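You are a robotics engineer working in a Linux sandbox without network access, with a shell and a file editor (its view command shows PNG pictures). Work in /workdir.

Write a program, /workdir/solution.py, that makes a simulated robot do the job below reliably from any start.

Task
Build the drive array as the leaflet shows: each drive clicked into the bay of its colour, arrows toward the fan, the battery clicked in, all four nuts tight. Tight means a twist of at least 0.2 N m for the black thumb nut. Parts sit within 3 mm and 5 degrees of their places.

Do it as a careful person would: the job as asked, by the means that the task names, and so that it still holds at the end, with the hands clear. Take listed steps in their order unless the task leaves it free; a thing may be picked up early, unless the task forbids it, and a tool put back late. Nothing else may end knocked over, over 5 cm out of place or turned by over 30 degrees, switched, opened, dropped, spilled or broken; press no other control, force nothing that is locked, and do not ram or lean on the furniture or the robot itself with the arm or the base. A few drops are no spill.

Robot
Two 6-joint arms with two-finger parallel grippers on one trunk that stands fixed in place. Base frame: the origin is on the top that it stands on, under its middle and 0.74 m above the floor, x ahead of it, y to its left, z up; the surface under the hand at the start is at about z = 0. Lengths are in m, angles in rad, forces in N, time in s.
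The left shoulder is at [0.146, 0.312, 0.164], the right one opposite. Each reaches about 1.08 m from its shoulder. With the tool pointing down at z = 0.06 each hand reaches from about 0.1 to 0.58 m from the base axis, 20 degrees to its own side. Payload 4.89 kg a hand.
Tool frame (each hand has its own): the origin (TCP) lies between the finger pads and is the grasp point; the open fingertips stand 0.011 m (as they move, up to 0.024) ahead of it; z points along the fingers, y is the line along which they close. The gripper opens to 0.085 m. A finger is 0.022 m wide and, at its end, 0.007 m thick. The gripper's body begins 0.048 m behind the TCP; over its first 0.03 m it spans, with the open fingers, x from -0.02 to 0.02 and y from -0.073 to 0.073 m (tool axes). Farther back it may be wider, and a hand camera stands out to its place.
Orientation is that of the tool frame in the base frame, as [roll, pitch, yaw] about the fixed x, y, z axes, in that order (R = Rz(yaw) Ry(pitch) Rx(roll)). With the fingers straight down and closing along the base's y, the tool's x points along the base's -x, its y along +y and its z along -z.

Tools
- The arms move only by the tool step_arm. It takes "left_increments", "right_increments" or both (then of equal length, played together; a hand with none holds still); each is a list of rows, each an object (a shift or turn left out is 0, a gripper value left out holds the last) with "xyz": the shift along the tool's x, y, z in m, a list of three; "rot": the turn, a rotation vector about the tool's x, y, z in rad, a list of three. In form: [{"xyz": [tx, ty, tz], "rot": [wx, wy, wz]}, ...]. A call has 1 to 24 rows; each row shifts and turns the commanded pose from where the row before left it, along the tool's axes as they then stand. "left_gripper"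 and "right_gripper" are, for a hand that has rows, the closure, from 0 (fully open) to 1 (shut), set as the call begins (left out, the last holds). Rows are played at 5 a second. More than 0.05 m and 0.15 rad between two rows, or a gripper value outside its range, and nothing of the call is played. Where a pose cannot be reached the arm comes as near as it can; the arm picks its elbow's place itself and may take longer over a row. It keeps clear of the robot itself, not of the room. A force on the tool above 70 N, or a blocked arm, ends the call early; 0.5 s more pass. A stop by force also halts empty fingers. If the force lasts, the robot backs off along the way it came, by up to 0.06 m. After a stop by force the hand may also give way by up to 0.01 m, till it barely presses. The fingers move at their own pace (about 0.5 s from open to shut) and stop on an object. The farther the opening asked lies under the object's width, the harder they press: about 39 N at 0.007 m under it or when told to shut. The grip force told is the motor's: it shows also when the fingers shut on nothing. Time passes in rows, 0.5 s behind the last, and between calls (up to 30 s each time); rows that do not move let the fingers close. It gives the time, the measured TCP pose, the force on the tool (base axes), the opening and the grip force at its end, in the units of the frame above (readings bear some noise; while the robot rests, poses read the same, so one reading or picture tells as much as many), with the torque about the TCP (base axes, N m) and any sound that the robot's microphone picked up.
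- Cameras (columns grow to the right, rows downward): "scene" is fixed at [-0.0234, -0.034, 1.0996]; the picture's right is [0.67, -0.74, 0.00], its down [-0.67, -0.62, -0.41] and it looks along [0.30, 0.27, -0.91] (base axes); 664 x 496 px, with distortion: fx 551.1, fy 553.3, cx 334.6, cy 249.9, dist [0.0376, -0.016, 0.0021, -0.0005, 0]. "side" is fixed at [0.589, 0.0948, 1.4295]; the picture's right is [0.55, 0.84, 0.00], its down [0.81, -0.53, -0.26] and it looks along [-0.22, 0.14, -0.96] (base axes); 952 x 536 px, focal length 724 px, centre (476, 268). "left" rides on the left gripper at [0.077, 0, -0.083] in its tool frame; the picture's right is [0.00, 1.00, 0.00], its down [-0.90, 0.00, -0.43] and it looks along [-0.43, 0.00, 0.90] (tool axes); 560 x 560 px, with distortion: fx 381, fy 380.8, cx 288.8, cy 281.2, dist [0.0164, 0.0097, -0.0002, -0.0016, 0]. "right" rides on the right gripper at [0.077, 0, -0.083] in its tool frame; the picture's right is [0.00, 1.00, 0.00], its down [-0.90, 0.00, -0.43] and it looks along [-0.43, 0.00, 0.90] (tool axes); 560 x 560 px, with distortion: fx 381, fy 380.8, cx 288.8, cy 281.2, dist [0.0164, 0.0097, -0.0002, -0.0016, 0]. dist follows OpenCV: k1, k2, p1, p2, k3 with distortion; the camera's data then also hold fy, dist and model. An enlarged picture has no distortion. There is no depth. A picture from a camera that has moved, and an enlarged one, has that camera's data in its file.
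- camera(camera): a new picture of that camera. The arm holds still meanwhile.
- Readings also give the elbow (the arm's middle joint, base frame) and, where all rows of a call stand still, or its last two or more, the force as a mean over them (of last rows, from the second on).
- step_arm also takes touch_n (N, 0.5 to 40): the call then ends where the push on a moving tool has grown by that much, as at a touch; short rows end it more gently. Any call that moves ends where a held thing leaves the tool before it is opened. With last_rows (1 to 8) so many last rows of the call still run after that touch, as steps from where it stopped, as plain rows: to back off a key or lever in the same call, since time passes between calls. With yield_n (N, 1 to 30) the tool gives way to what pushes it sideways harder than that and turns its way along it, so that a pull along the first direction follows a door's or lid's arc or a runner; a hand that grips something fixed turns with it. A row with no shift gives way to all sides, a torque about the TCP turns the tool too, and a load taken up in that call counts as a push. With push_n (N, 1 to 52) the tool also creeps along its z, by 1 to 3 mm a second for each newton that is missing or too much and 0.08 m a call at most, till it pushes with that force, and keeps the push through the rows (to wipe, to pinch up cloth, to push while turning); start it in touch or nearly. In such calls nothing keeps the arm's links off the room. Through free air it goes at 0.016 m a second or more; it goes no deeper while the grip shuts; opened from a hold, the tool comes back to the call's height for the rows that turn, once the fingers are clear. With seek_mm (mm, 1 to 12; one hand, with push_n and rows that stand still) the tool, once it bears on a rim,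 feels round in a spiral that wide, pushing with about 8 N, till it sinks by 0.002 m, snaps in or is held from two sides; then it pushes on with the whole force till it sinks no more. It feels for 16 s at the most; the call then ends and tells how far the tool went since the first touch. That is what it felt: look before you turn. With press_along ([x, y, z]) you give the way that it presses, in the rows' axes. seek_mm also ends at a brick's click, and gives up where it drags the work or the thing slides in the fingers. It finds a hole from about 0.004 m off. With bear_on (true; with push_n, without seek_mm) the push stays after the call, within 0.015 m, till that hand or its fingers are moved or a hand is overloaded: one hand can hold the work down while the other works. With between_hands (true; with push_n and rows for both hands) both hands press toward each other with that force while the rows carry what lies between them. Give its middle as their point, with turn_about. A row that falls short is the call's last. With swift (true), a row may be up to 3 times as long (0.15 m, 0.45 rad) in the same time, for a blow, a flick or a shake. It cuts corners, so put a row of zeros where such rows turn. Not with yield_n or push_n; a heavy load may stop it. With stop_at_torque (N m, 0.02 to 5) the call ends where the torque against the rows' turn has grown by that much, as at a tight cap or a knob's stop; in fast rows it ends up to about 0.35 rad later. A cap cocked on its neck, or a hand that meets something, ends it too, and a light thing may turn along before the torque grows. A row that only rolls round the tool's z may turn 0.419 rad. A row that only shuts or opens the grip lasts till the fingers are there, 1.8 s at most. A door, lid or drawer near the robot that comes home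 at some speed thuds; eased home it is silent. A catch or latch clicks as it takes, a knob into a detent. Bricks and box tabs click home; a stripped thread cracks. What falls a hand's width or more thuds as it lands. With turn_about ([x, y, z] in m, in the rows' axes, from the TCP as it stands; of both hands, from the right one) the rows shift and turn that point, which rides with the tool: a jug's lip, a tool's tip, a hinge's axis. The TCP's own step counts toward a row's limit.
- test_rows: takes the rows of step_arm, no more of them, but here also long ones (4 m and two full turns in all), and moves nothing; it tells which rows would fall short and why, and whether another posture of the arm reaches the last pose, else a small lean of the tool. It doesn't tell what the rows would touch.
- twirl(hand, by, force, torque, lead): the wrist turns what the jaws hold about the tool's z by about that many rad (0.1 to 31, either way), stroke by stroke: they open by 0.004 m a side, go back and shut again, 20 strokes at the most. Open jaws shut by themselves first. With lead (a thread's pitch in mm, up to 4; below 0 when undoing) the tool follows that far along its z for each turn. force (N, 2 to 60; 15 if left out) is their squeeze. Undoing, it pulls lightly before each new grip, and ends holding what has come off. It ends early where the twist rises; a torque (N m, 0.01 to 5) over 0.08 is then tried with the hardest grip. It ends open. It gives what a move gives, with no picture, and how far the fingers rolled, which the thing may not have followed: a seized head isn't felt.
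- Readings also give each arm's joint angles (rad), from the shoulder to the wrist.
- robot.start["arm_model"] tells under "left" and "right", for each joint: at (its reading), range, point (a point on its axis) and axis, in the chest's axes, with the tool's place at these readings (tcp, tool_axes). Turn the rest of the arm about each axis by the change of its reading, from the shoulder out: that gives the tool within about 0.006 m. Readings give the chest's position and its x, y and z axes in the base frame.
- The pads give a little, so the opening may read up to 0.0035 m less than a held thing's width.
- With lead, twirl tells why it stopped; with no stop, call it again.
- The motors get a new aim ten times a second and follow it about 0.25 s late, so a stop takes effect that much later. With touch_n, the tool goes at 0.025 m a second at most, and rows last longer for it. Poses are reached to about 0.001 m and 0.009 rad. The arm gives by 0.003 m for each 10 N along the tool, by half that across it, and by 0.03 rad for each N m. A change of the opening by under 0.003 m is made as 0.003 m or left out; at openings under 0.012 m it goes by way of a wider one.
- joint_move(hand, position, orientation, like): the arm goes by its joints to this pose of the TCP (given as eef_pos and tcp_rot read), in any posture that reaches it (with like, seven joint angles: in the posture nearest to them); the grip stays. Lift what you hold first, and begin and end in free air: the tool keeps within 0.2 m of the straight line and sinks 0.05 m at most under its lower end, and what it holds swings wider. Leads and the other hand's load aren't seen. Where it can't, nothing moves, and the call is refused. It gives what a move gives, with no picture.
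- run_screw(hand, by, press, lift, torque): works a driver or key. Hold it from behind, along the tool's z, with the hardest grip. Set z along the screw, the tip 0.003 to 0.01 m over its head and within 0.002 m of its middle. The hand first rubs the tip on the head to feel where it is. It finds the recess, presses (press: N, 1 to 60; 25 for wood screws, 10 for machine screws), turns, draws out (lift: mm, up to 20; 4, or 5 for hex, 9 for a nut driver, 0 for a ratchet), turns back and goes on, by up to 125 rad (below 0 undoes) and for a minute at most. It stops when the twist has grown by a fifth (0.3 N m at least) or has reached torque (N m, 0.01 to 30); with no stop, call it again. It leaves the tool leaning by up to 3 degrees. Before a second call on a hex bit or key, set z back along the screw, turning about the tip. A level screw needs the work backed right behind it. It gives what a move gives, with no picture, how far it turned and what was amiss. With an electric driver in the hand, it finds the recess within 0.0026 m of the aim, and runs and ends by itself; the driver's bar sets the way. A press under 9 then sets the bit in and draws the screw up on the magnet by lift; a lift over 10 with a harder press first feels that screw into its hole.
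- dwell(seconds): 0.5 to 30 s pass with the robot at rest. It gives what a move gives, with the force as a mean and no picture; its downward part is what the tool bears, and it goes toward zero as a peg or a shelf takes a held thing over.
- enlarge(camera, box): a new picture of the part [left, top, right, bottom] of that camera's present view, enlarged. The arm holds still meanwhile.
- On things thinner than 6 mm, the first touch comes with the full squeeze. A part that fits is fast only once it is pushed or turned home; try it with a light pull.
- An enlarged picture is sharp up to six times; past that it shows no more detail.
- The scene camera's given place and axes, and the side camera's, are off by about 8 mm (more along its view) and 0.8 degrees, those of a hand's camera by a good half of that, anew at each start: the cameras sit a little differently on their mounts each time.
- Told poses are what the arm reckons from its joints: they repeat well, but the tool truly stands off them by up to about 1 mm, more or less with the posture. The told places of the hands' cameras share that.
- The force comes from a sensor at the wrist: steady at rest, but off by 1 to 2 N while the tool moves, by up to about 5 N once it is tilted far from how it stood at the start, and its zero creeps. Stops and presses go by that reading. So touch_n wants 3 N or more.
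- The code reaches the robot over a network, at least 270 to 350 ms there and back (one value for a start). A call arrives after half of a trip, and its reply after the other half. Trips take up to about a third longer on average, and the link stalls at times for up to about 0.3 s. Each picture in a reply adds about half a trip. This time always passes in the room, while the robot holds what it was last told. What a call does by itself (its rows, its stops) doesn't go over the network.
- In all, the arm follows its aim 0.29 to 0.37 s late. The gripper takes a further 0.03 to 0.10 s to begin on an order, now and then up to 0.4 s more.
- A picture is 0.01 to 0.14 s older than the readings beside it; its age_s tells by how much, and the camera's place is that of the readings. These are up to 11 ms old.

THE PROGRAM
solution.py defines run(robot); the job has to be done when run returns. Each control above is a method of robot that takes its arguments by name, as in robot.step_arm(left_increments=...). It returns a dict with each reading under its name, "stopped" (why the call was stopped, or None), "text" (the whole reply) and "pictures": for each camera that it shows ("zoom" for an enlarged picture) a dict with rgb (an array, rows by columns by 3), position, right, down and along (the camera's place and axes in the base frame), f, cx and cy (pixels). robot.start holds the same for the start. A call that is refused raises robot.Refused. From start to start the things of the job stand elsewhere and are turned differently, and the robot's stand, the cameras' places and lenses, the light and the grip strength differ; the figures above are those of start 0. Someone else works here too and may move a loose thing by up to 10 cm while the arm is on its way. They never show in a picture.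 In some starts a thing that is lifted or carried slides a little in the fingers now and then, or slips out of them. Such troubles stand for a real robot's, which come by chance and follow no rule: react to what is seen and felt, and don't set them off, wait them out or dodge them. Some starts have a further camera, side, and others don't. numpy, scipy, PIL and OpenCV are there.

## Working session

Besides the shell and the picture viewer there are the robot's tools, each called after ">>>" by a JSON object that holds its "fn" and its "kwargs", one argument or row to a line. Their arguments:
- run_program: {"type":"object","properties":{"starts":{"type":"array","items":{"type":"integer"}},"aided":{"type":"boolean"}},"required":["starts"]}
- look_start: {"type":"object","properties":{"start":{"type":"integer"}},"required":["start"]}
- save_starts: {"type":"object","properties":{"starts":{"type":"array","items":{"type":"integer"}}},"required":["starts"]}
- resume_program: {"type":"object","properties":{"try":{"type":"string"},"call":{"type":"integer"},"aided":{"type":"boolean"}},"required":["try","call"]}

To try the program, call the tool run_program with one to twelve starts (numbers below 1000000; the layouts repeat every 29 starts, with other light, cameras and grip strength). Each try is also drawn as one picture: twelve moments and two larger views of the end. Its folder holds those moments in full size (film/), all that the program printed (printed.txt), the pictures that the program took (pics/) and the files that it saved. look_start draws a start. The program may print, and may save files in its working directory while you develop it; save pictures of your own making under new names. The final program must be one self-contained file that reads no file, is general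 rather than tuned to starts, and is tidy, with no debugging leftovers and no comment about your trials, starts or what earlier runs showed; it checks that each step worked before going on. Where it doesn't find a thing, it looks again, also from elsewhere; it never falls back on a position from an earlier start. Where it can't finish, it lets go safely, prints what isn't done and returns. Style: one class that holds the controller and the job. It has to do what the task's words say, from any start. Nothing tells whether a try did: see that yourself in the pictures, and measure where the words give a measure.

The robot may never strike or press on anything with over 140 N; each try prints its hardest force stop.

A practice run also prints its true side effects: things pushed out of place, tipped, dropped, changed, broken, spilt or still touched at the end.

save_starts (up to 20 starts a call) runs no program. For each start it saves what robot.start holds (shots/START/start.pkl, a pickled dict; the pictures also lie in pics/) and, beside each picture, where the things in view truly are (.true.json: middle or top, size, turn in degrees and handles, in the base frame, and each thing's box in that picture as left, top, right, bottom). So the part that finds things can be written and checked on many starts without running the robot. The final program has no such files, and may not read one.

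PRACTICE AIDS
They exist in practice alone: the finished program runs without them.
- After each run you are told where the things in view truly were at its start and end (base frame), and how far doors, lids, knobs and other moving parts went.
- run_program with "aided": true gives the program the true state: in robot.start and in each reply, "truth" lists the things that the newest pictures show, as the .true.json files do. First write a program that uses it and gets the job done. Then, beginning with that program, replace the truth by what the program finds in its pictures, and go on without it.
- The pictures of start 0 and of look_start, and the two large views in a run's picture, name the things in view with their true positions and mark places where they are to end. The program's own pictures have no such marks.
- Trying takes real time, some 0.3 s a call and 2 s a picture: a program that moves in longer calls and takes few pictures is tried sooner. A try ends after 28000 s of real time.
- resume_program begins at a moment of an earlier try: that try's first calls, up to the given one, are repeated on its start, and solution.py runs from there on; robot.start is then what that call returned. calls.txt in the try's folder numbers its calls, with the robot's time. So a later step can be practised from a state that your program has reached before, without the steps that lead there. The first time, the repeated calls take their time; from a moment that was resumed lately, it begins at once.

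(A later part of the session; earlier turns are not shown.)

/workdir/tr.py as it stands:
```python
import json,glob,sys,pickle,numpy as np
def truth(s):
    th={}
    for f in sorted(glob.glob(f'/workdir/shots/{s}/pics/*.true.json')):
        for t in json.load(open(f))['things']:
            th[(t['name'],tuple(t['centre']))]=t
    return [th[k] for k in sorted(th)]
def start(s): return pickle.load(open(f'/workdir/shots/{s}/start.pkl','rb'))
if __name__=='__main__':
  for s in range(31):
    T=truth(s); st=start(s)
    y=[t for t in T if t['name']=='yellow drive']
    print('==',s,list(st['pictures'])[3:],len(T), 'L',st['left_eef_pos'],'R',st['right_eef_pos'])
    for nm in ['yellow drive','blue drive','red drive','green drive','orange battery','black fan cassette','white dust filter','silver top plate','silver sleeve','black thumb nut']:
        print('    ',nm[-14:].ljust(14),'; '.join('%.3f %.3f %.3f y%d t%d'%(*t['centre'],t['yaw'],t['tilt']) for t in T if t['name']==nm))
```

```bash
cd /workdir && cat src/d_look.py src/f_run.py src/dev_log.py
```

```text
    # ------------------------------------------------------------ looking

    def viewpoint(self, point, distance, yaw, tilt):
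        """The tool pose from which the camera sees a point, clear of the fingers; tilt 0 looks straight down."""
        mount = self.mount[self.hand]
        turned = spin(yaw) @ DOWN @ lean(np.arcsin(-mount[0, 2]) - tilt)
        return shifted(turned, point - apply(turned @ mount, unit(np.array([0, -0.15, 1])) * distance))

    def facing(self, point):
        return np.arctan2(*(point - self.arms[self.hand].base)[1::-1])

    def go_and_see(self, viewpoints):
        """Takes the camera to the first of the viewpoints that it can get to."""
        spare = self.clearance(self.hand, viewpoints, OPEN, self.obstacles())
        return any(self.travel(viewpoints[k], OPEN) for k in np.flatnonzero(spare > 0.004)[:6])

    def photo(self, points=None):
        """A view from the working hand's camera, enlarged round the points if any are given."""
        hand, lens = self.hand, self.lens[self.hand]
        extent = np.array(lens['rgb'].shape[1::-1])
        middle, half = extent / 2, extent.min() / 2
        if points is not None:
            seen = apply(inverse(self.tool() @ self.mount[hand] @ self.correction[hand]), points)
            pixels = np.clip(lens['f'] * seen[:, :2] / np.maximum(seen[:, 2:], 0.01) + (lens['cx'], lens['cy']), 0, extent)
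            half = np.clip(np.ptp(pixels, axis=0).max() / 2, half / 5, half)
            middle = np.clip((pixels.min(0) + pixels.max(0)) / 2, half, extent - half)
        picture = self.robot.enlarge(camera=hand, box=[int(side) for side in (*(middle - half), *(middle + half))])['pictures']['zoom']
        tool, balls = told_pose(picture) @ inverse(self.mount[hand]), hand_balls(self.opening())[3:]
        covers = [np.c_[apply(tool, balls[:, :3]), balls[:, 3]]]
        for side, arm in self.arms.items():
            centres, radii = capsule_balls(skeleton(arm, posture_for(arm, self.aim[side]))[1][:2])
            covers.append(np.c_[centres[0], radii * 0.8])
        view = make_view(picture, self.correction[hand], np.concatenate(covers))
        view.tool = tool
        return view

    def surroundings(self, part, margin):
        return np.concatenate([box_points(T, np.add(size, 2 * margin)) for T, size in part_boxes(part.kind, part.pose)])

    def solids(self, without=None):
        """What may hide a part from the camera."""
        known = [box for part in self.parts if part is not without and part.sure for box in part_boxes(part.kind, part.pose)]
        return [box_solid(*box) for box in self.fixtures() + known]

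    def find_chassis(self):
        """Looks along the table for the chassis' colour labels."""
        for distance, y in itertools.product((0.42, 0.5), (0.2, 0.05, 0.35, -0.1, -0.25)):
            point = np.array([0.26, y, DECK])
            if self.go_and_see([self.viewpoint(point, distance, self.facing(point), tilt) for tilt in (0.15, 0.35)]):
                if found := find_labels(self.photo()):
                    self.chassis, self.bench = found[0], raised(found[0], -DECK)
                    return
        raise RuntimeError('the chassis is not to be seen')

    def calibrate(self):
        """Finds how the camera truly sits on the hand, from views with the labels in different parts of the picture."""
        labels = apply(self.chassis, [(x, y, 0) for x in (-0.07, 0.07) for y in (-0.045, 0.095)])
        stations = [(-1.5, 0.3, 0.3, 0), (-0.8, 0.15, 0.34, 0.11), (0, 0.55, 0.3, 0), (0, 0.15, 0.34, -0.11),
                    (0.8, 0.3, 0.38, 0.12), (1.5, 0.1, 0.28, 0), (1.2, 0.15, 0.34, -0.11)]
        views = []
        for extra in (0, 0.05):
            for turn, tilt, distance, aside in stations:
                yaw = self.facing(labels.mean(0)) + turn + 6 * extra
                point = labels.mean(0) + apply(spin(yaw), (0, aside, 0))
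                if self.go_and_see([self.viewpoint(point, distance + extra + back, yaw, t) for back in (0, 0.06) for t in (tilt, 0.45, 0.1)]):
                    views.append(self.photo(labels))
            fit = fit_mount(views)
            if fit and fit[2] < 0.0005:
                self.correction[self.hand], self.chassis = fit[:2]
                self.bench = pose((*self.chassis[:2, 3], 0)) @ spin(heading(self.chassis))
                return
        raise RuntimeError(f'the {self.hand} camera gets no good views of the chassis')

    def track_chassis(self, view):
        """Brings the chassis' pose, and with it the seated parts', up to date from a view."""
        solids = [box_solid(*box) for box in self.boxes_of_parts()]
        give = (0.002, 0.002, 0.0007, 0.003, 0.003, 0.01)
        score, T = best_fit([view], SHAPES['chassis'], [self.chassis], give, solids, 0.002)
        if score < 0.55:
            starts = [self.chassis @ pose((x, y, 0)) for x, y in itertools.product((-0.005, 0, 0.005), repeat=2)]
            score, T = best_fit([view], SHAPES['chassis'], starts, give, solids, 0.004)
        if score > 0.5:
            self.chassis = T
            for part in self.parts:
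                if part.seat is not None and part is not self.held:
                    part.pose = T @ part.seat

    def survey(self):
        """Views of the whole table."""
        views = []
        for x, y in [(0.13, y) for y in (0.27, 0.09, -0.09, -0.27, -0.42)] + [(-0.1, y) for y in (-0.42, -0.27, -0.09, 0.09, 0.27)]:
            point = apply(self.bench, (x, y, 0))
            if self.go_and_see([self.viewpoint(point, 0.45, self.facing(point) + turn, tilt) for tilt in (0.1, 0.3, 0.5, 0.7, -0.15)
                                for turn in (0, 1.57, -1.57, 2.6)]):
                views.append(self.photo())
        return views, np.array([self.bench[:2, 3] - (0.36, 0.55), self.bench[:2, 3] + (0.33, 0.43)])

    def views_round(self, point, distance, frame):
        """Views of a point from three sides, enlarged round the frame's points; the other hand helps out where it has to."""
        views = []
        for _ in HANDS:
            for turn in sorted((-1.6, 0, 1.6), reverse=bool(posture_for(self.arms[self.hand], self.aim[self.hand])[5] < 0)):
                if self.go_and_see([self.viewpoint(point, distance + back, self.facing(point) + turn + extra, tilt)
                                    for back in (0, 0.07) for tilt in (0.5, 0.25, 0.7) for extra in (0, 0.5, -0.5)]):
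                    views.append(self.photo(frame))
            if len(views) >= 2:
                break
            self.change_hands()
        return views

    def is_new(self, kind, T):
        """Whether a sighting is clear of the chassis, the parts already known and the decoys."""
        known = self.fixtures()[-1:] + self.boxes_of_parts() + [(decoy.pose, (0.02,) * 3) for decoy in self.decoys if decoy.kind == kind]
        return box_gaps(T[None, :3, 3], known)[0] > 0.004

    def sightings(self, views, area, kind, wanted, solids):
        """Loose parts of a kind that the views show, as (support, pose), the likeliest first."""
        if kind == 'nut':
            found = nut_guesses(views, area, (0, BOARD_TOP), 12)
            for plate in (part for part in self.parts if part.kind == 'plate' and part.seat is not None):
                above = nut_guesses(views, area, (plate.pose[2, 3] + 0.0015,), 8)
                found = [(score, T) for score, T in found if np.any(np.abs(apply(inverse(plate.pose), T[:3, 3])[:2]) > (0.07, 0.14))]
                found += [(score, T) for score, T in above if np.all(np.abs(apply(inverse(plate.pose), T[:3, 3])[:2]) < (0.065, 0.135))]
            found = [(score - 0.25 * (apply(inverse(self.bench), T[:3, 3])[1] < -0.38), T) for score, T in found if score > 0.3]
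            return [(score, T) for score, T in distinct(found, 0.015) if self.is_new(kind, T)][:wanted + 3]
        for anyhow in (False, True):
            found = [(score, T) for score, T in find_parts(views, area, kind, solids, anyhow) if score > 0.45 and self.is_new(kind, T)][:wanted]
            if len(found) == wanted and all(score > 0.57 for score, _ in found):
                break
        return found

    def scan(self, views, area, kinds):
        """Enters the loose parts of these kinds that the views show, in place of those that were thought to be in the area."""
        for kind in kinds:
            self.parts = [part for part in self.parts if part.kind != kind or part.seat is not None or
                          not np.all((part.pose[:2, 3] > area[0]) & (part.pose[:2, 3] < area[1]))]
            wanted = sum(STEPS, ()).count(kind) - sum(part.kind == kind and part.sure for part in self.parts)
            for score, T in self.sightings(views, area, kind, max(wanted, 1), self.solids()) if views else []:
                self.parts.append(Record(kind=kind, pose=T, seat=None, sure=kind != 'nut' and score > 0.57 and slant(T) < 0.06))

    def inspect(self, part):
        """Looks closely at a part that may lie any way up. False if it is not there."""
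        centre, nut = part.pose[:3, 3], part.kind == 'nut'
        views = self.views_round(centre, 0.2 if nut else 0.3, self.surroundings(part, 0.02))
        if not views:
            return False
        solids = self.solids(part)
        if nut:
            score, T = fit_nut(views, part.pose, solids)
        else:
            give = (0.005, 0.005, 0.005, 0.1, 0.1, 0.1)
            found = [best_fit(views, SHAPES[part.kind], [part.pose], give, solids, 0.004)]
            if found[0][0] < 0.75:
                found += find_parts(views, square(centre, 0.09), part.kind, solids, True)
            score, T = max(found, key=lambda fit: fit[0])
        part.pose, part.sure = right_way(views, part.kind, T, solids), score > (0.7 if nut else 0.6)
        return part.sure

    def forget(self, part):
        self.parts = [other for other in self.parts if other is not part]

    def look_again(self, part):
        """Looks for a part round the place where it was last known to be."""
        centre = part.pose[:3, 3] * (1, 1, 0)
        self.forget(part)
        self.scan(self.views_round(centre, 0.4, None), square(centre, 0.16), [part.kind])

    def find(self, kind):
        """A loose part of this kind whose pose is known; searches ever more widely for one."""
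        for search in range(4):
            if search > 1:
                self.change_hands()
                self.decoys = self.decoys if search == 2 else []
            if search:
                self.scan(*self.survey(), [kind])
            for part in [part for part in self.parts if part.kind == kind and part.seat is None]:
                sighted = part.pose
                if part.sure or self.inspect(part):
                    return part
                self.forget(part)
                self.decoys.append(Record(kind=kind, pose=sighted))
        return None


def run(robot):
    DriveArrayJob(robot).work()


import pickle, time, traceback, builtins
LOG = open('log.txt', 'w')
def log(*a): builtins.print(*a, file=LOG, flush=True)
def print(*a): log('PRINT', *a); builtins.print(*a)
def fmt(v, k=1, d=1): return '[' + ' '.join('%.*f' % (d, x * k) for x in v) + ']'
def ftp(T): return fmt(T[:3, 3], 1000) + ' y%.1f t%.1f' % (np.degrees(heading(T)), np.degrees(np.arccos(np.clip(T[2, 2], -1, 1))))
STACK = []
class Spy:
    def __init__(s, robot):
        s.r = robot; s.start = robot.start; s.Refused = robot.Refused; s.n = 0; s.job = None; s.index = []; s.clock = 0
    def __getattr__(s, name):
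        def call(**k):
            j = s.job; h = j.hand
            if name == 'twirl' and QUICK and k['by'] > 6: k['by'] = 1
            r = getattr(s.r, name)(**k); s.n += 1
            if name in ('camera', 'enlarge'):
                s.index.append(dict(n=s.n, name=name, tag='/'.join(STACK), hand=h, tool=j.tool(), gap=j.opening(), truth=r.get('truth'), correction=j.correction[h], chassis=j.chassis, bench=j.bench,
                                    parts=[{a: b for a, b in vars(p).items() if a != 'grip'} for p in j.parts], held=[p is j.held for p in j.parts]))
                log(s.n, 'pic', '/'.join(STACK[1:]), k.get('box'))
            elif name == 'test_rows':
                if 'fall short' in r['text']: log(s.n, 'TEST', r['text'][:260].replace('\n', '|'))
            else:
                ex = [l for l in r['text'].split('\n') if not l.startswith(('left_', 'right_', 'chest', 'clock', 'left joints', 'right joints', 'head pan'))]
                ex = ' | '.join(ex).replace('the force on the tool changed by as much as was asked; the commanded pose now lies on the row\'s line, as far along as the tool got', 'TOUCH')
                o = ' '.join(f'{a}={np.round(b, 2)}' for a, b in k.items() if not a.endswith('increments') and a not in ('hand', 'press_along'))
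                s.clock = r['clock']
                log(s.n, name[:4], h[0].upper(), '%.0fs' % r['clock'], fmt(r[h + '_eef_pos'], 1000), fmt(np.array(r[h + '_tcp_rot']) % (2 * np.pi) - [np.pi, 0, 0] - 2 * np.pi * (np.array(r[h + '_tcp_rot']) < 0) * [0, 1, 1], 57.296),
                    'F', fmt(r.get(h + '_mean force', r[h + '_force'])), 'g%.1f' % (r[h + '_finger_gap'] * 1000), o.replace(h + '_gripper', 'c'), ex)
            return r
        return call
    def save(s): pickle.dump(s.index, open('index.pkl', 'wb'))
def trace(name):
    f = getattr(DriveArrayJob, name)
    def g(self, *a, **k):
        kind = next((getattr(x, 'kind', x) for x in a if isinstance(x, (str, Record))), '')
        STACK.append(name + (' ' + kind if isinstance(kind, str) and kind else ''))
        if name in ('install', 'turn_up', 'recover', 'inspect'): log('=====', name, kind, ftp(a[0].pose)); self.robot.save()
        try:
            r = f(self, *a, **k)
        finally:
            STACK.pop()
        if name == 'choose': log('WAY', r and '%s cost %.2f gap %.0f grip %s take %s put %s' % (r.hand, r.cost, r.grip.gap * 1000, ftp(r.grip.pose @ DOWN), ftp(r.path[0] @ DOWN), ftp(r.path[-1] @ DOWN)))
        if name == 'measure': log('INHAND', ftp(self.held.in_hand), 'moved', fmt((self.held.in_hand - inverse(self.held.grip.pose))[:3, 3], 1000))
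        if name == 'offset': log('OFFSET', r is not None and ftp(r))
        if name == 'target': log('GOAL', ftp(r))
        if name == 'sightings': log('SIGHT', kind, '; '.join('%.2f %s' % (s, ftp(T)) for s, T in r))
        if name == 'inspect': log('INSPECT', r, ftp(a[0].pose))
        if name == 'calibrate': log('CAL', fmt(np.concatenate(step_between(np.eye(4), self.correction[self.hand])), 1000), ftp(self.chassis))
        return r
    setattr(DriveArrayJob, name, g)
for n in 'prepare calibrate survey find_chassis sightings inspect look_again install turn_up recover choose take measure set_down target enter offset press push_home tighten track_chassis'.split(): trace(n)
_best = best_fit
def best_fit(views, form, starts, *a):
    r = _best(views, form, starts, *a)
    if STACK and STACK[-1].split()[0] in ('take', 'measure', 'target', 'offset', 'track_chassis'):
        log('  fit', STACK[-1], next(k for k in SHAPES if SHAPES[k] is form), '%.2f' % r[0], ftp(r[1]), 'from first start', fmt((r[1] - starts[0])[:3, 3], 1000))
    return r
_nut = fit_nut
def fit_nut(*a):
    r = _nut(*a); log('  fit nut %.2f' % r[0], len(a[0]), 'views'); return r
def run(robot):
    spy = Spy(robot); j = DriveArrayJob(spy); spy.job = j
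    try: j.work()
    except Exception: log(traceback.format_exc()); print('EXC', traceback.format_exc()[-400:])
    spy.save(); log('cpu', time.process_time(), 'clock', spy.clock)
```

```bash
cd /workdir && cat src/b_vision.py src/b2_shapes.py
```

```text
# ---------------------------------------------------------------- pictures

def told_pose(picture):
    """The camera's pose as the robot tells it: x to the picture's right, y down, z along the view."""
    axes = np.array([picture['right'], picture['down'], picture['along']]).T
    return pose(picture['position'], Rotation.from_matrix(axes).as_rotvec())


def make_view(picture, correction, balls):
    """An undistorted picture with its camera, its edges, and the pixels that the robot (balls that cover it) leaves clear."""
    smooth = cv2.GaussianBlur(picture['rgb'].astype(np.float32), (0, 0), np.clip(picture['f'] / 1000, 0.7, 1.5))
    view = Record(told=told_pose(picture), camera=told_pose(picture) @ correction, f=picture['f'], rgb=smooth, edges=edge_field(smooth),
                  centre=np.array([picture['cx'], picture['cy']]) - 0.5)
    covered = np.zeros(smooth.shape[:2], np.uint8)
    for pixel, depth, radius in zip(project(view, balls[:, :3]), apply(inverse(view.camera), balls[:, :3])[:, 2], balls[:, 3]):
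        if depth > 1.5 * radius:
            cv2.circle(covered, pixel.round().astype(int).tolist(), int(view.f * radius / depth), 1, -1)
    view.clear = covered == 0
    return view


def brightness(rgb):
    return np.maximum(np.maximum(rgb[..., 0], rgb[..., 1]), rgb[..., 2])


def edge_field(rgb):
    """Squared colour gradients at twice their angle, so that their sign drops out, relative to the brightness around."""
    gx, gy = (cv2.Sobel(rgb, -1, *order, scale=1 / 8) for order in ((1, 0), (0, 1)))
    level = cv2.GaussianBlur(brightness(rgb), (0, 0), 5) + 25
    return np.stack([dot(gx, gx) - dot(gy, gy), 2 * dot(gx, gy)], -1) / level[..., None] ** 2


def project(view, points):
    seen = apply(inverse(view.camera), points)
    return view.f * seen[..., :2] / np.maximum(seen[..., 2:], 1e-3) + view.centre


def on_level(view, pixels, height):
    """Where the rays through pixels meet a level plane."""
    rays = np.concatenate([(pixels - view.centre) / view.f, np.ones_like(pixels[..., :1])], -1) @ view.camera[:3, :3].T
    return view.camera[:3, 3] + rays * (height - view.camera[2, 3]) / rays[..., 2:]


def in_frame(view, pixels, border=3):
    return np.all((pixels > border) & (pixels < np.array(view.rgb.shape[1::-1]) - 1 - border), axis=-1)


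def look_up(image, pixels):
    grid = np.atleast_3d(pixels[None] if pixels.ndim == 2 else pixels).astype(np.float32)
    return cv2.remap(image, grid, None, cv2.INTER_LINEAR).reshape(*pixels.shape[:-1], -1)


def hue_match(rgb, colour):
    """From 0 to 1, how well pixels fit one of the kit's strong colours."""
    hue, saturation, value = np.moveaxis(cv2.cvtColor(np.float32(rgb).reshape(1, -1, 3), cv2.COLOR_RGB2HSV)[0], -1, 0)
    middle, width, least = HUES[colour]
    match = np.clip(1.5 - np.abs((hue - middle + 180) % 360 - 180) / width, 0, 1) * np.clip((saturation - least) / 0.1 + 0.5, 0, 1)
    return (match * (value > 20)).reshape(np.shape(rgb)[:-1])


def label_places():
    return [(colour, np.array([side * LABEL_X, BAYS[colour], 0])) for colour in DRIVES for side in (-1, 1)]


def find_labels(view):
    """The chassis' pose and the pixels of its colour labels, as (pose, {label number: pixel}); None if not seen."""
    blobs, grain = [], (view.camera[2, 3] - DECK) / view.f
    for colour in DRIVES:
        mask = (hue_match(view.rgb, colour) > 0.5).astype(np.uint8)
        for contour in cv2.findContours(mask, cv2.RETR_EXTERNAL, cv2.CHAIN_APPROX_NONE)[0]:
            if len(contour) > 12 and in_frame(view, contour).all():
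                rim = on_level(view, contour[:, 0].astype(float), DECK)[:, :2].astype(np.float32) * 1000
                sides, moments = np.sort(cv2.minAreaRect(rim)[1]), cv2.moments(rim)
                if np.allclose(sides / 1000 + grain, LABEL, rtol=0.2, atol=grain) and moments['m00'] > 0.75 * sides.prod():
                    blobs.append((colour, np.array([moments['m10'], moments['m01'], 0]) / moments['m00'] / 1000 + UP * DECK))
    places = label_places()
    pairs = [(k, spot) for k, (colour, _) in enumerate(places) for seen, spot in blobs if seen == colour]
    best = None, {}
    for (i, a), (j, b) in itertools.combinations(pairs, 2):
        seen, drawn = b - a, places[j][1] - places[i][1]
        if np.linalg.norm(drawn) > 0.06 and abs(np.linalg.norm(seen) / np.linalg.norm(drawn) - 1) < 0.08:
            T = pose((a + b) / 2) @ spin(np.arctan2(*seen[1::-1]) - np.arctan2(*drawn[1::-1])) @ pose(-(places[i][1] + places[j][1]) / 2)
            found = {k: project(view, spot) for k, spot in pairs if np.linalg.norm(apply(T, places[k][1]) - spot) < 0.006}
            if len(found) > len(best[1]):
                best = T, found
    return best if len(best[1]) >= 5 else None


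def fit_mount(views):
    """The error in the camera's told place, and the chassis' pose, from several views of the labels."""
    sightings = [(view, *found) for view in views if (found := find_labels(view))]
    if len(sightings) < 3:
        return None
    first, places = sightings[0][1], np.array([place for _, place in label_places()])

    def misfit(x):
        correction, chassis = pose(x[:3], x[3:6]), shifted(first @ spin(x[9]), x[6:9])
        rows = [x[:6] / [0.02, 0.02, 0.02, 0.03, 0.03, 0.03], [x[8] / 0.003]]
        for view, _, found in sightings:
            seen = apply(inverse(view.told @ correction) @ chassis, places[list(found)])
            rows.append(((seen[:, :2] - (np.array(list(found.values())) - view.centre) / view.f * seen[:, 2:]) * 1000).ravel())
        return np.concatenate(rows)

    fit = least_squares(misfit, np.zeros(10), x_scale=0.001, loss='soft_l1', f_scale=0.5)
    return pose(fit.x[:3], fit.x[3:6]), shifted(first @ spin(fit.x[9]), fit.x[6:9]), np.median(np.abs(fit.fun[7:])) / 1000


# ---------------------------------------------------------------- shapes, and fitting them to edges in pictures

def ring(diameter, count=24):
    angles = (np.arange(count) + 0.5) * 2 * np.pi / count
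    return np.stack([np.cos(angles), np.sin(angles)], 1) * diameter / 2


def oblong(width, length):
    return np.array([(1, 1), (-1, 1), (-1, -1), (1, -1)]) * (width / 2, length / 2)


def sides_of(outline, height):
    """Starts, ends and outward normals of the sides of a level outline."""
    starts = np.c_[outline, np.full(len(outline), height)]
    ends = np.roll(starts, -1, 0)
    return starts, ends, unit(np.cross(ends - starts, UP))


def edge(start, end, first, second, chamfer=0.0, smooth=False):
    """Rows of samples along an edge: point, direction, the normals of its two faces, chamfer, smoothness."""
    length = np.linalg.norm(end - start)
    count = max(1, round(np.sqrt(length / 0.0008) - 1.2))
    return [np.r_[start + (end - start) * (k + 0.5) / count, (end - start) / length, first, second, chamfer, smooth]
            for k in range(count)]


def mark(outline, height, normal=UP):
    """The edges of a print or a hole on a level face."""
    return [row for start, end, _ in zip(*sides_of(outline, height)) for row in edge(start, end, normal, normal)], []


def prism(outline, low, high, chamfer=0.0):
    """The edges of an upright prism, and the planes that bound it."""
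    starts, ends, normals = sides_of(outline, low)
    lift, rows = UP * (high - low), []
    for start, end, normal, before in zip(starts, ends, normals, np.roll(normals, 1, 0)):
        rows += edge(start, end, normal, -UP, chamfer) + edge(start + lift, end + lift, normal, UP, chamfer)
        rows += edge(start, start + lift, normal, before, chamfer, len(outline) > 4)
    return rows, [np.r_[np.c_[normals, dot(normals, starts)], [(0, 0, 1, high), (0, 0, -1, -low)]]]


def shape(*pieces):
    return Record(edges=np.array([row for rows, _ in pieces for row in rows]), solids=[solid for _, solids in pieces for solid in solids])


def arrows():
    return [np.array([(0, -0.0048), (0.0076, 0.0046), (-0.0076, 0.0046)]) + (x, 0) for x in (-0.0227, 0, 0.0227)]


def make_shapes():
    shapes = {}
    for kind in BAYS:
        width, thickness, height = SIZES[kind]
        prints = [mark(arrow, height / 2) for arrow in arrows() if kind in DRIVES]
        shapes[kind] = shape(prism(oblong(width, thickness), -height / 2, height / 2, 0.0013), *prints)
    for kind, body in (('sleeve', [prism(ring(0.016), -0.043, 0.043)]),
                       ('nut', [prism(ring(0.027, 12), -0.004, 0.008), prism(ring(0.0144, 12), -0.008, -0.004)])):
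        shapes[kind] = shape(*body, *(mark(ring(0.007, 12), end * SIZES[kind][2] / 2, end * UP) for end in (-1, 1)))
    holes = [mark(ring(0.008, 12) + post, 0.0015) for post in POSTS]
    shapes['plate'] = shape(prism(oblong(*SIZES['plate'][:2]), -0.0015, 0.0015), *holes,
                            prism(oblong(*HANDLE[:2]), HANDLE_TOP - HANDLE[2] - 0.0015, HANDLE_TOP - 0.0015, 0.0032))
    slots = [mark(oblong(*np.add(SIZES[kind][:2], 0.0016)) + (0, y), 0) for kind, y in BAYS.items()]
    labels = [mark(oblong(*LABEL) + place[:2], 0) for _, place in label_places()]
    posts = [piece for post in POSTS for piece in (prism(ring(0.006, 16) + post, 0, POST_TOP - 0.001), mark(ring(0.0043, 12) + post, POST_TOP))]
    shapes['chassis'] = shape(*slots, *labels, *posts, mark(oblong(*CHASSIS[:2]), 0))
    shapes['post'] = shape(prism(ring(0.006, 16), -0.011, -0.001), mark(ring(0.0043, 12), 0))
    return shapes


def box_solid(T, size):
    normals = np.r_[T[:3, :3].T, -T[:3, :3].T]
    return np.c_[normals, normals @ T[:3, 3] + np.tile(size, 2) / 2]


def hidden(points, eye, solids):
    """Which points are hidden from the eye by convex solids, each given as rows of (normal, offset)."""
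    if not len(solids) or not len(points):
        return np.zeros(len(points), bool)
    planes, firsts = np.concatenate(solids), np.cumsum([0] + [len(solid) for solid in solids[:-1]])
    rate, room = (eye - points) @ planes[:, :3].T + 1e-12, planes[:, 3] - points @ planes[:, :3].T
    enter = np.maximum.reduceat(np.where(rate < 0, room / rate, 0), firsts, axis=1)
    leave = np.minimum.reduceat(np.where(rate > 0, room / rate, 1), firsts, axis=1)
    return np.any(np.maximum(enter, 0) < leave, axis=1)


def in_sight(view, points, solids):
    """Which points are in the picture, and hidden neither by the robot nor by the solids."""
    pixels = project(view, points)
    seen = in_frame(view, pixels)
    seen[seen] = view.clear[tuple(pixels[seen, ::-1].round().astype(int).T)]
    seen[seen] = ~hidden(points[seen], view.camera[:3, 3], solids)
    return seen


def visible_edges(view, form, T, solids):
    """Points, directions and weights of the edge samples of a shape at pose T that a view shows."""
    point, along, first, second = np.split(form.edges[:, :12], 4, axis=1)
    chamfer, smooth = form.edges[:, 12:13], form.edges[:, 13] > 0
    eye = apply(inverse(T), view.camera[:3, 3])
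    ray = unit(eye - point)
    facing = np.stack([dot(first, ray), dot(second, ray)])
    outline = facing.min(0) <= 0
    inward = np.where(outline[:, None], np.where((np.abs(facing[0]) < np.abs(facing[1]))[:, None], second, first), (first + second) / 2)
    point = point - chamfer * inward
    seen = (facing.max(0) > 0) & (outline | ~smooth) & (np.abs(dot(along, ray)) < 0.998)
    seen[seen] = ~hidden(point[seen], eye, [solid - (0, 0, 0, 0.0012) for solid in form.solids])
    seen[seen] = in_sight(view, apply(T, point[seen]), solids)
    return point[seen], along[seen], np.where(outline | (chamfer[:, 0] == 0), 1, 0.3)[seen]


def nearby_edges(view, form, T, solids, reach):
    """For each visible sample: how a move of the shape shifts it across its edge, and the picture's edges within reach."""
    point, along, weight = visible_edges(view, form, T, solids)
    if len(point) < 3:
        return None
    M = inverse(view.camera) @ T
    seen = apply(M, point)
    plane = unit(np.cross(seen, along @ M[:3, :3].T))
    across, grain = unit(plane[:, :2]), seen[:, 2] * np.linalg.norm(plane[:, :2], axis=1) / view.f
    steps = np.arange(-(half := min(int(reach / grain.min()) + 3, 70)), half + 1.0)
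    found = look_up(view.edges, project(view, apply(T, point))[:, None] + steps[:, None] * across[:, None])
    x, y = across.T[..., None]
    strength = np.sqrt(np.maximum(found[..., 0] * (x * x - y * y) + found[..., 1] * 2 * x * y, 0))
    before, peak, after = strength[:, :-2], strength[:, 1:-1], strength[:, 2:]
    place = steps[1:-1] + np.clip((after - before) / (2 * (2 * peak - before - after) + 1e-9), -0.5, 0.5)
    normal = plane @ M[:3, :3]
    return Record(motion=np.c_[normal, np.cross(point, normal)], weight=weight, grain=grain[:, None], offset=place * grain[:, None],
                  trust=((peak > before) & (peak >= after)) * peak ** 2 / (peak ** 2 + FAINT ** 2), contrast=peak)


def fit_shape(views, form, start, give, solids=(), reach=0.003):
    """The pose near the start at which a shape's edges lie on those in the views; give is how freely it moves, in its own axes."""
    T, stiffness = start, np.diag(1 / np.array(give) ** 2)
    for widths in np.geomspace(reach, 0.0003, 12).reshape(3, 4):
        sights = [sight for view in views if (sight := nearby_edges(view, form, T, solids, 2.5 * widths[0]))]
        moved, move = np.concatenate(step_between(start, T)), np.zeros(6)
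        for width in widths:
            matrix, vector = stiffness.copy(), -stiffness @ moved
            for sight in sights:
                spread = np.maximum(width, 0.7 * sight.grain)
                pull = sight.trust * sight.contrast ** 0.5 * np.exp(-0.5 * ((sight.offset - (sight.motion @ move)[:, None]) / spread) ** 2)
                total = pull.sum(1) + 1e-9
                weighted = sight.motion.T * sight.weight * total / (total + 0.05) / spread[:, 0] ** 2 / 4
                matrix += weighted @ sight.motion
                vector += weighted @ (dot(pull, sight.offset) / total)
            move = np.linalg.solve(matrix, vector)
        T = T @ pose(move[:3], move[3:])
    return T


def support(views, form, T, solids=()):
    """From 0 to 1, how much of what should be seen of a shape's edges the views do show."""
    shown = due = 0
    for view in views:
        if sight := nearby_edges(view, form, T, solids, 0.001):
            near = np.exp(-0.5 * (sight.offset / np.maximum(0.0005, 0.8 * sight.grain)) ** 2)
            shown, due = shown + sight.weight @ (sight.trust * near).max(1), due + sight.weight.sum()
    return shown / (due + 5)


def best_fit(views, form, starts, give, solids=(), reach=0.003):
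    """The best supported of the fits from several starts, as (support, pose)."""
    fits = [fit_shape(views, form, start, give, solids, reach) for start in starts]
    scores = [support(views, form, T, solids) for T in fits]
    return max(scores), fits[np.argmax(scores)]


FAINT = 0.012
SHAPES = make_shapes()
```

```bash
cd /workdir && cat src/b3_search.py; cat fake.py fk.sh lg.sh ps.py
```

```text
# ---------------------------------------------------------------- searching the table for parts

def likeness(rgb, kind):
    """From 0 to 1, how well pixels fit a part's colour."""
    if kind in HUES:
        return hue_match(rgb, kind)
    top = brightness(rgb)
    return np.clip((0.4 - (top + brightness(-rgb)) / (top + 30)) / 0.2, 0, 1)


def from_above(views, area, height):
    """The views laid onto a level plane over the area (corner, corner), each with the mask of what it covers."""
    grid = np.array([[CELL, 0, area[0][0]], [0, CELL, area[0][1]], [0, 0, height], [0, 0, 1]])
    extent = ((area[1] - area[0]) / CELL).astype(int).tolist()
    for view in views:
        lens = np.array([[view.f, 0, view.centre[0]], [0, view.f, view.centre[1]], [0, 0, 1]])
        warp = lens @ (inverse(view.camera) @ grid)[:3]
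        rgb, clear = (cv2.warpPerspective(image, warp, extent, flags=cv2.INTER_LINEAR | cv2.WARP_INVERSE_MAP)
                      for image in (view.rgb, view.clear.astype(np.float32)))
        yield rgb, cv2.erode(np.uint8(clear > 0.99), np.ones((3, 3))).astype(np.float32)


def stamp(outline, yaw):
    """Kernels for an outline, given in cells: two for its edges at twice their angle, and one for its inside."""
    starts, ends, normals = (apply(spin(yaw), rows)[:, :2] for rows in sides_of(outline, 0))
    half = int(np.abs(starts).max()) + 2
    kernels = np.zeros((3, 2 * half + 1, 2 * half + 1), np.float32)
    corners = np.round((np.array([starts, ends]) + half) * 16).astype(np.int32)
    for start, end, (x, y) in zip(*corners.tolist(), normals):
        weight = 1 / len(outline) / max(np.abs(np.subtract(end, start)).max() / 16, 1)
        for kernel, value in zip(kernels, (x * x - y * y, 2 * x * y)):
            cv2.line(kernel, start, end, float(value * weight), shift=4)
    cv2.fillConvexPoly(kernels[2], corners[0], 1, shift=4)
    kernels[2] /= kernels[2].sum()
    return kernels


def peaks(score, cell, count):
    """Rows and columns of a map's highest separate peaks."""
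    tops = np.argwhere((score == ndimage.maximum_filter(score, int(0.014 / cell) * 2 + 1)) & (score > 0.05))
    return sorted(map(tuple, tops), key=lambda top: -score[top])[:count]


def outline_guesses(views, area, kind, stance, floor, count):
    """Poses at which the top of a part, resting so on a floor of that height, matches the views: (score, pose)."""
    width, length, height = np.abs(stance[:3, :3] @ SIZES[kind])
    circle = kind in ROUND and slant(stance) < 0.1
    edges = colour = cover = 0
    for rgb, seen in from_above(views, area, floor + height):
        field = edge_field(rgb)
        edges += field * (seen / (np.hypot(field[..., 0], field[..., 1]) + 4 * FAINT ** 2))[..., None]
        colour, cover = colour + likeness(rgb, kind) * seen, cover + seen
    skip = int(np.sqrt(max(width, length) / 0.012))
    layers = [cv2.GaussianBlur(layer / (cover + 0.7), (0, 0), 0.7 * skip)[::skip, ::skip] for layer in (edges[..., 0], edges[..., 1], colour)]
    outline = (ring(width, 12) if circle else oblong(width, length)) / (CELL * skip)
    yaws, scores = [0] if circle else np.arange(36) * np.pi / 36, []
    for yaw in yaws:
        square, diagonal, inside = (cv2.filter2D(layer, -1, kernel, borderType=cv2.BORDER_CONSTANT) for layer, kernel in zip(layers, stamp(outline, yaw)))
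        scores.append((square + diagonal) * (0.1 + inside))
    score, turn = np.max(scores, 0), np.argmax(scores, 0)
    return [(score[top], pose((*(area[0] + np.flip(top) * CELL * skip), floor + height / 2)) @ spin(yaws[turn[top]]) @ stance)
            for top in peaks(score, CELL * skip, count)]


def dark_spots(views, area, floor, count):
    """Places where most views show a nut-sized dark spot on lighter ground: (score, pose)."""
    darkness = cover = 0
    for rgb, seen in from_above(views, area, floor + 0.012):
        light = np.log(cv2.GaussianBlur(brightness(rgb), (0, 0), 0.003 / CELL) + 10)
        around = np.sort([np.roll(light, shift, (0, 1)) for shift in np.round(ring(0.046, 12) / CELL).astype(int)], axis=0)[2]
        seen = cv2.erode(seen, np.ones((15, 15)))
        darkness, cover = darkness + np.clip(around - light, -0.2, 0.8) * likeness(rgb, 'nut') * seen, cover + seen
    score = cv2.GaussianBlur(darkness / (cover + 0.7), (0, 0), 2)
    return [(score[top], pose((*(area[0] + np.flip(top) * CELL), floor + 0.008))) for top in peaks(score, CELL, count)]


def distinct(found, spacing):
    """The best of scored poses, with those left out that lie close to a better one."""
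    kept = []
    for score, T in sorted(found, key=lambda item: -item[0]):
        if all(np.linalg.norm(T[:3, 3] - other[:3, 3]) > spacing for _, other in kept):
            kept.append((score, T))
    return kept


def face_points(kind, T, axis, sign, spans):
    """A grid of points on one face of a part; spans are shares of the half size along the face's two axes."""
    grid = np.insert(np.array(list(itertools.product(*spans))), axis, sign, axis=1)
    return apply(T, grid * SIZES[kind] / 2)


def seen_mean(views, points, solids, measure):
    """The mean of a measure of (view, pixels) over the points that are in sight."""
    values = [measure(view, project(view, points[seen])) for view in views if (seen := in_sight(view, points, solids)).any()]
    return np.concatenate(values).mean() if values else 0


def colour_fits(views, kind, T, solids):
    axis = np.argmax(np.abs(T[2, :3]))
    points = face_points(kind, T, axis, np.sign(T[2, axis]), [np.linspace(-1, 1, 6) * (0.6 if kind in ROUND else 0.88)] * 2)
    return seen_mean(views, points, solids, lambda view, pixels: likeness(look_up(view.rgb, pixels), kind)) > 0.3


def right_way(views, kind, T, solids):
    """Tells a part's top from its foot, which is bare of print, and which way a drive's arrows point."""
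    if kind in BAYS and slant(T) > 0.6:
        band = 1 - np.linspace(0.005, 0.024, 12) / (SIZES[kind][2] / 2)
        busy = [sum(seen_mean([view for view in views if side * apply(inverse(T), view.camera[:3, 3])[1] > 0.05],
                              face_points(kind, T, 1, side, [np.linspace(-0.7, 0.7, 20), end * band]), solids,
                              lambda view, pixels: np.linalg.norm(look_up(view.edges, pixels), axis=-1) ** 0.5) for side in (-1, 1))
                for end in (1, -1)]
        T = T @ lean(np.pi * np.argmax(busy))
    elif kind != 'nut' and T[2, 2] < 0:
        T = T @ lean(np.pi)
    return max((T, T @ spin(np.pi)), key=lambda T: support(views, SHAPES[kind], T, solids)) if kind in DRIVES else T


def fit_nut(views, guess, solids):
    """The pose, whichever way it lies, of a nut near the guess: (support, pose)."""
    form, give = SHAPES['nut'], (0.006, 0.006, 0.006, 0.3, 0.3, 0.3)
    turns = [spin(2 * np.pi * k / count) @ lean(tilt) for tilt, count in ((0, 1), (0.4, 6), (0.9, 8), (1.57, 10), (2.3, 6), (np.pi, 1))
             for k in range(count)]
    starts = [pose(guess[:3, 3] + UP * height) @ turn @ pose((0, 0, -0.002)) @ spin(twist)
              for turn in turns for height, twist in ((-0.002, 0), (0.006, 0.26))]
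    fits = sorted((best_fit(views, form, [start], give, solids, 0.005) for start in starts), key=lambda fit: -fit[0])
    flip = pose((0, 0, 0.004)) @ lean(np.pi)
    return best_fit(views, form, [T @ way @ spin(twist) for _, T in fits[:4] for way in (np.eye(4), flip) for twist in (0, 0.17, 0.35)],
                    give, solids, 0.002)


def nut_guesses(views, area, floors, count):
    """Likely places of nuts on floors of these heights: (score, pose)."""
    rounds = [(score * 1.5, T) for floor in floors for score, T in outline_guesses(views, area, 'nut', np.eye(4), floor, count)]
    return distinct(rounds + dark_spots(views, area, np.mean(floors), count), 0.018)[:count]


def find_parts(views, area, kind, solids, anyhow):
    """Parts of a kind in the area, as (support, pose), the best first: those that stand on the table or the board, or those that lie anyhow."""
    stances, floors, tries, loose = [np.eye(4)], (0, BOARD_TOP), 3, 0.02
    if anyhow:
        stances += {'plate': [], 'sleeve': [lean(np.pi / 2)]}.get(kind, [lean(np.pi / 2), pose(rotvec=(np.pi / 2, 0, 0))])
        floors, tries, loose = (0, BOARD_TOP, 0.02, 0.032, DECK, 0.06), 25, 0.15
    chance, found = np.random.default_rng(0), []
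    for stance in stances:
        count = 6 if kind == 'sleeve' else 3
        guesses = [guess for floor in floors for guess in outline_guesses(views, area, kind, stance, floor, count)]
        for _, guess in distinct(guesses, 0.012)[:count + anyhow]:
            top = pose(guess[:3, 3] + UP * np.abs(stance[2, :3] @ SIZES[kind]) / 2)
            close = sorted(views, key=lambda view: np.linalg.norm(view.camera[:3, 3] - top[:3, 3]) + 9 * ~in_sight(view, top[None, :3, 3], solids)[0])[:4]
            starts = [top @ pose(chance.normal(0, 0.001 + 0.015 * loose, 3), chance.normal(0, (loose, loose, 0.03))) @ inverse(top) @ guess
                      for _ in range(tries)]
            give = (0.005, 0.005, 0.005, 1.5 * loose, 1.5 * loose, 0.2)
            T = right_way(close, kind, best_fit(close, SHAPES[kind], [guess] + starts, give, solids, 0.005)[1], solids)
            score, T = best_fit(close, SHAPES[kind], [T], give, solids, 0.002)
            if colour_fits(close, kind, T, solids):
                found.append((score, T))
    return distinct(found, 0.015 if kind == 'sleeve' else 0.03)


CELL = 0.0015
# kinematic stand-in for the robot with perception stubbed, for catching plain errors offline
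import numpy as np, sys, os, time
from scipy.spatial.transform import Rotation as Rot
from tr import start,truth
KIND={'yellow drive':'yellow','blue drive':'blue','red drive':'red','green drive':'green','orange battery':'battery','black fan cassette':'fan','white dust filter':'filter','silver top plate':'plate','silver sleeve':'sleeve','black thumb nut':'nut'}
class Fake:
    class Refused(Exception): pass
    def __init__(s,n,S=None):
        s.start=dict(start(n)); s.now=dict(s.start); s.t=0; s.S=S; s.held=None; s.pics=0; s.calls=0; s.things=[]
        if S is None: return
        for t in truth(n):
            if t['name'] in KIND:
                k=KIND[t['name']]; c=np.array(t['centre'])
                if k=='plate': c[2]-=0.0185
                T=S.pose(c)@S.spin(np.radians(t['yaw'])+np.pi/2)
                if k in S.DRIVES or k=='plate': T[:3,:3]=np.eye(3)
                if k=='nut': T=T@S.lean(np.radians(t['tilt']))
                if k=='fan' and t['tilt']>45: T=T@S.pose(rotvec=(np.radians(t['tilt']),0,0))
                s.things.append(S.Record(kind=k,pose=T))
        g=[t for t in truth(n) if t['name']=='white dust filter'][0]['centre']
        s.chassis=S.pose((np.round((g[0]-.1475-.0275)/.05)*.05+.0275,g[1]+.255,S.DECK))
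    def tool(s,h): return s.S.pose(s.now[h+'_eef_pos'],Rot.from_euler('xyz',s.now[h+'_tcp_rot']).as_rotvec())
    def step_arm(s,**k):
        h='left' if 'left_increments' in k else 'right'; s.now=dict(s.now); s.calls+=1
        p=np.array(s.now[h+'_eef_pos']); R=Rot.from_euler('xyz',s.now[h+'_tcp_rot']); rows=k[h+'_increments']; assert 1<=len(rows)<=24
        if h+'_gripper' in k:
            gap=.085*(1-k[h+'_gripper'])
            if gap<.001 and not s.held and s.S:
                T=s.tool(h); tip=s.S.apply(T,(0,0,.015))
                th=min(s.things,key=lambda t:s.S.box_gaps(tip[None],s.S.part_boxes(t.kind,t.pose))[0])
                if s.S.box_gaps(tip[None],s.S.part_boxes(th.kind,th.pose))[0]<.008:
                    s.held=th; th.rel=s.S.inverse(T)@th.pose; gap=.016 if th.kind=='plate' else min(np.abs(th.rel[1,:3])@s.S.SIZES[th.kind],.026 if th.kind=='nut' else .016 if th.kind=='sleeve' else 1)
            elif s.held: s.held=None
            s.now[h+'_finger_gap']=gap
        for r in rows:
            x=np.array(r.get('xyz',[0,0,0.])); w=np.array(r.get('rot',[0,0,0.])); assert np.linalg.norm(x)<=.05 and np.linalg.norm(w)<=.15,r
            p=p+R.apply(x); R=R*Rot.from_rotvec(w)
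        text=''
        if s.held and 'touch_n' in k and k['touch_n']!=4:
            p[2]+={30:.011,15:.002,3.5:.008}[k['touch_n']]; text='as much as was asked\nheard a snap'
        s.t+=len(rows)*.2+.9; s.now.update({h+'_eef_pos':p.tolist(),h+'_tcp_rot':R.as_euler('xyz').tolist(),'clock':s.t,'text':text,'stopped':None})
        if s.held: s.held.pose=s.tool(h)@s.held.rel
        return s.now
    def twirl(s,**k):
        if s.held: s.held.pose[2,3]=.142; s.held=None
        s.now=dict(s.now,text='rose to the torque' if k['by']>6 else ''); s.t+=30; return s.now
    def test_rows(s,**k): return {'text':''}
    def enlarge(s,camera,box): s.pics+=1; s.t+=1; return {}
def patch(S,w):
    def photo(self,points=None):
        self.robot.enlarge(camera=self.hand,box=None); T=self.tool()
        return S.Record(tool=T,camera=T@self.mount[self.hand],f=381,centre=np.array([280,280]))
    S.DriveArrayJob.photo=photo
    sees=lambda v,P:np.all(np.abs(S.project(v,P)-280)<275)
    S.find_labels=lambda v:(w.chassis,{}) if sees(v,S.apply(w.chassis,[p for _,p in S.label_places()])) else None
    S.fit_mount=lambda vs:(S.log('CALVIEWS',len(vs)),(np.eye(4),w.chassis,0) if len(vs)>2 else None)[1]
    def sightings(self,views,area,kind,wanted,solids):
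        out=[]
        for t in w.things:
            if t.kind==kind and self.is_new(kind,t.pose):
                n=sum(sees(v,t.pose[:3,3]) for v in views)
                if n<2: S.log('FEWVIEWS',kind,n,t.pose[:3,3])
                if n: out.append((.8,t.pose.copy() if kind!='nut' else S.pose(t.pose[:3,3])))
        return out
    S.DriveArrayJob.sightings=sightings
    def best_fit(views,form,starts,*a):
        k=next(k for k in S.SHAPES if S.SHAPES[k] is form)
        if k in('chassis','post'): return .9,starts[len(starts)//2]
        t=min((t for t in w.things if t.kind==k),key=lambda t:S.apart(t.pose,starts[0])[0])
        if S.apart(t.pose,starts[0])[0]>.02: return .1,starts[0]
        T=t.pose.copy()
        if k in S.ROUND: T=min((T@S.spin(a) for a in np.arange(360)*np.pi/180),key=lambda T:S.apart(T,starts[0])[1])
        return .9,T
    S.best_fit=best_fit; S.right_way=lambda v,k,T,s:T
    S.fit_nut=lambda views,g,solids:(S.log('NUTVIEWS',len(views)),best_fit(views,S.SHAPES['nut'],[g]))[1]
if __name__=='__main__':
    n=int(sys.argv[1]); os.makedirs(f'/workdir/tmp/f{n}',exist_ok=True); os.chdir(f'/workdir/tmp/f{n}')
    import solution as S
    w=Fake(n,S); patch(S,w); S.builtins=type('B',(),{'print':staticmethod(lambda *a,**k:print(*a,**k) if 'file' in k else print(n,*a))})
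    S.Spy.save=lambda s:0
    S.run(w); print(n,'clock %.0f calls %d pics %d cpu %.0f'%(w.t,w.calls,w.pics,time.process_time()))
cd /workdir; export OMP_NUM_THREADS=1
echo "$@" | tr ' ' '\n' | xargs -P2 -I{} sh -c 'python fake.py {} 2>&1 | tail -12; grep -hE "FEWVIEWS|CALVIEWS|NUTVIEWS|== turn_up" tmp/f{}/log.txt | cut -c1-45 | tr "\n" ";"; echo'
# lg.sh RUN from to
sed -n "$2,$3p" /workdir/runs/$1/log.txt | sed -e 's/stops so far: [0-9]*, the hardest at [0-9]* N\( | \)\?//; s/ *$//' | grep -v " pic " | grep -vE "step . [0-9]+s.*g8[45]\.[0-9] c=0.0$" | sed -e 's/ step / /; s/stopped in row \([0-9]*\) ([a-z]* hand): /r\1 /; s/from first start/d/; s/; the commanded pose is now the measured one//; s/ lead=1.0 torque=0.3//; s/the twist at the wrist //' | cut -c1-${4:-200}
# ps.py RUN n n n ... -> v/ps.png : the pictures taken at these call numbers
import sys,pickle,glob,cv2,numpy as np
run=sys.argv[1]; I=pickle.load(open(f'/workdir/runs/{run}/index.pkl','rb'))
F=[f for f in sorted(glob.glob(f'/workdir/runs/{run}/pics/*.png'),key=lambda f:int(f.split('/')[-1].split('_')[0])) if '/000_' not in f]
M={i['n']:f for i,f in zip(I,F)}; ims=[]; S=int(sys.argv[2][1:]) if sys.argv[2][0]=='s' else 420
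for n in [a for a in sys.argv[2:] if a[0]!='s']:
    im=cv2.imread(M[int(n)]); im=(255*(im/255.)**0.7).astype(np.uint8); im=cv2.resize(im,(S,S),interpolation=cv2.INTER_AREA); cv2.putText(im,n,(4,18),0,.6,(0,255,255),2); ims.append(im)
k=min(len(ims),max(1,1300//S)); ims+=[ims[0]*0]*(-len(ims)%k)
cv2.imwrite('/workdir/v/ps.png',np.vstack([np.hstack(ims[i:i+k]) for i in range(0,len(ims),k)])); print(len(I),len(F),cv2.imread(F[0]).shape)
```

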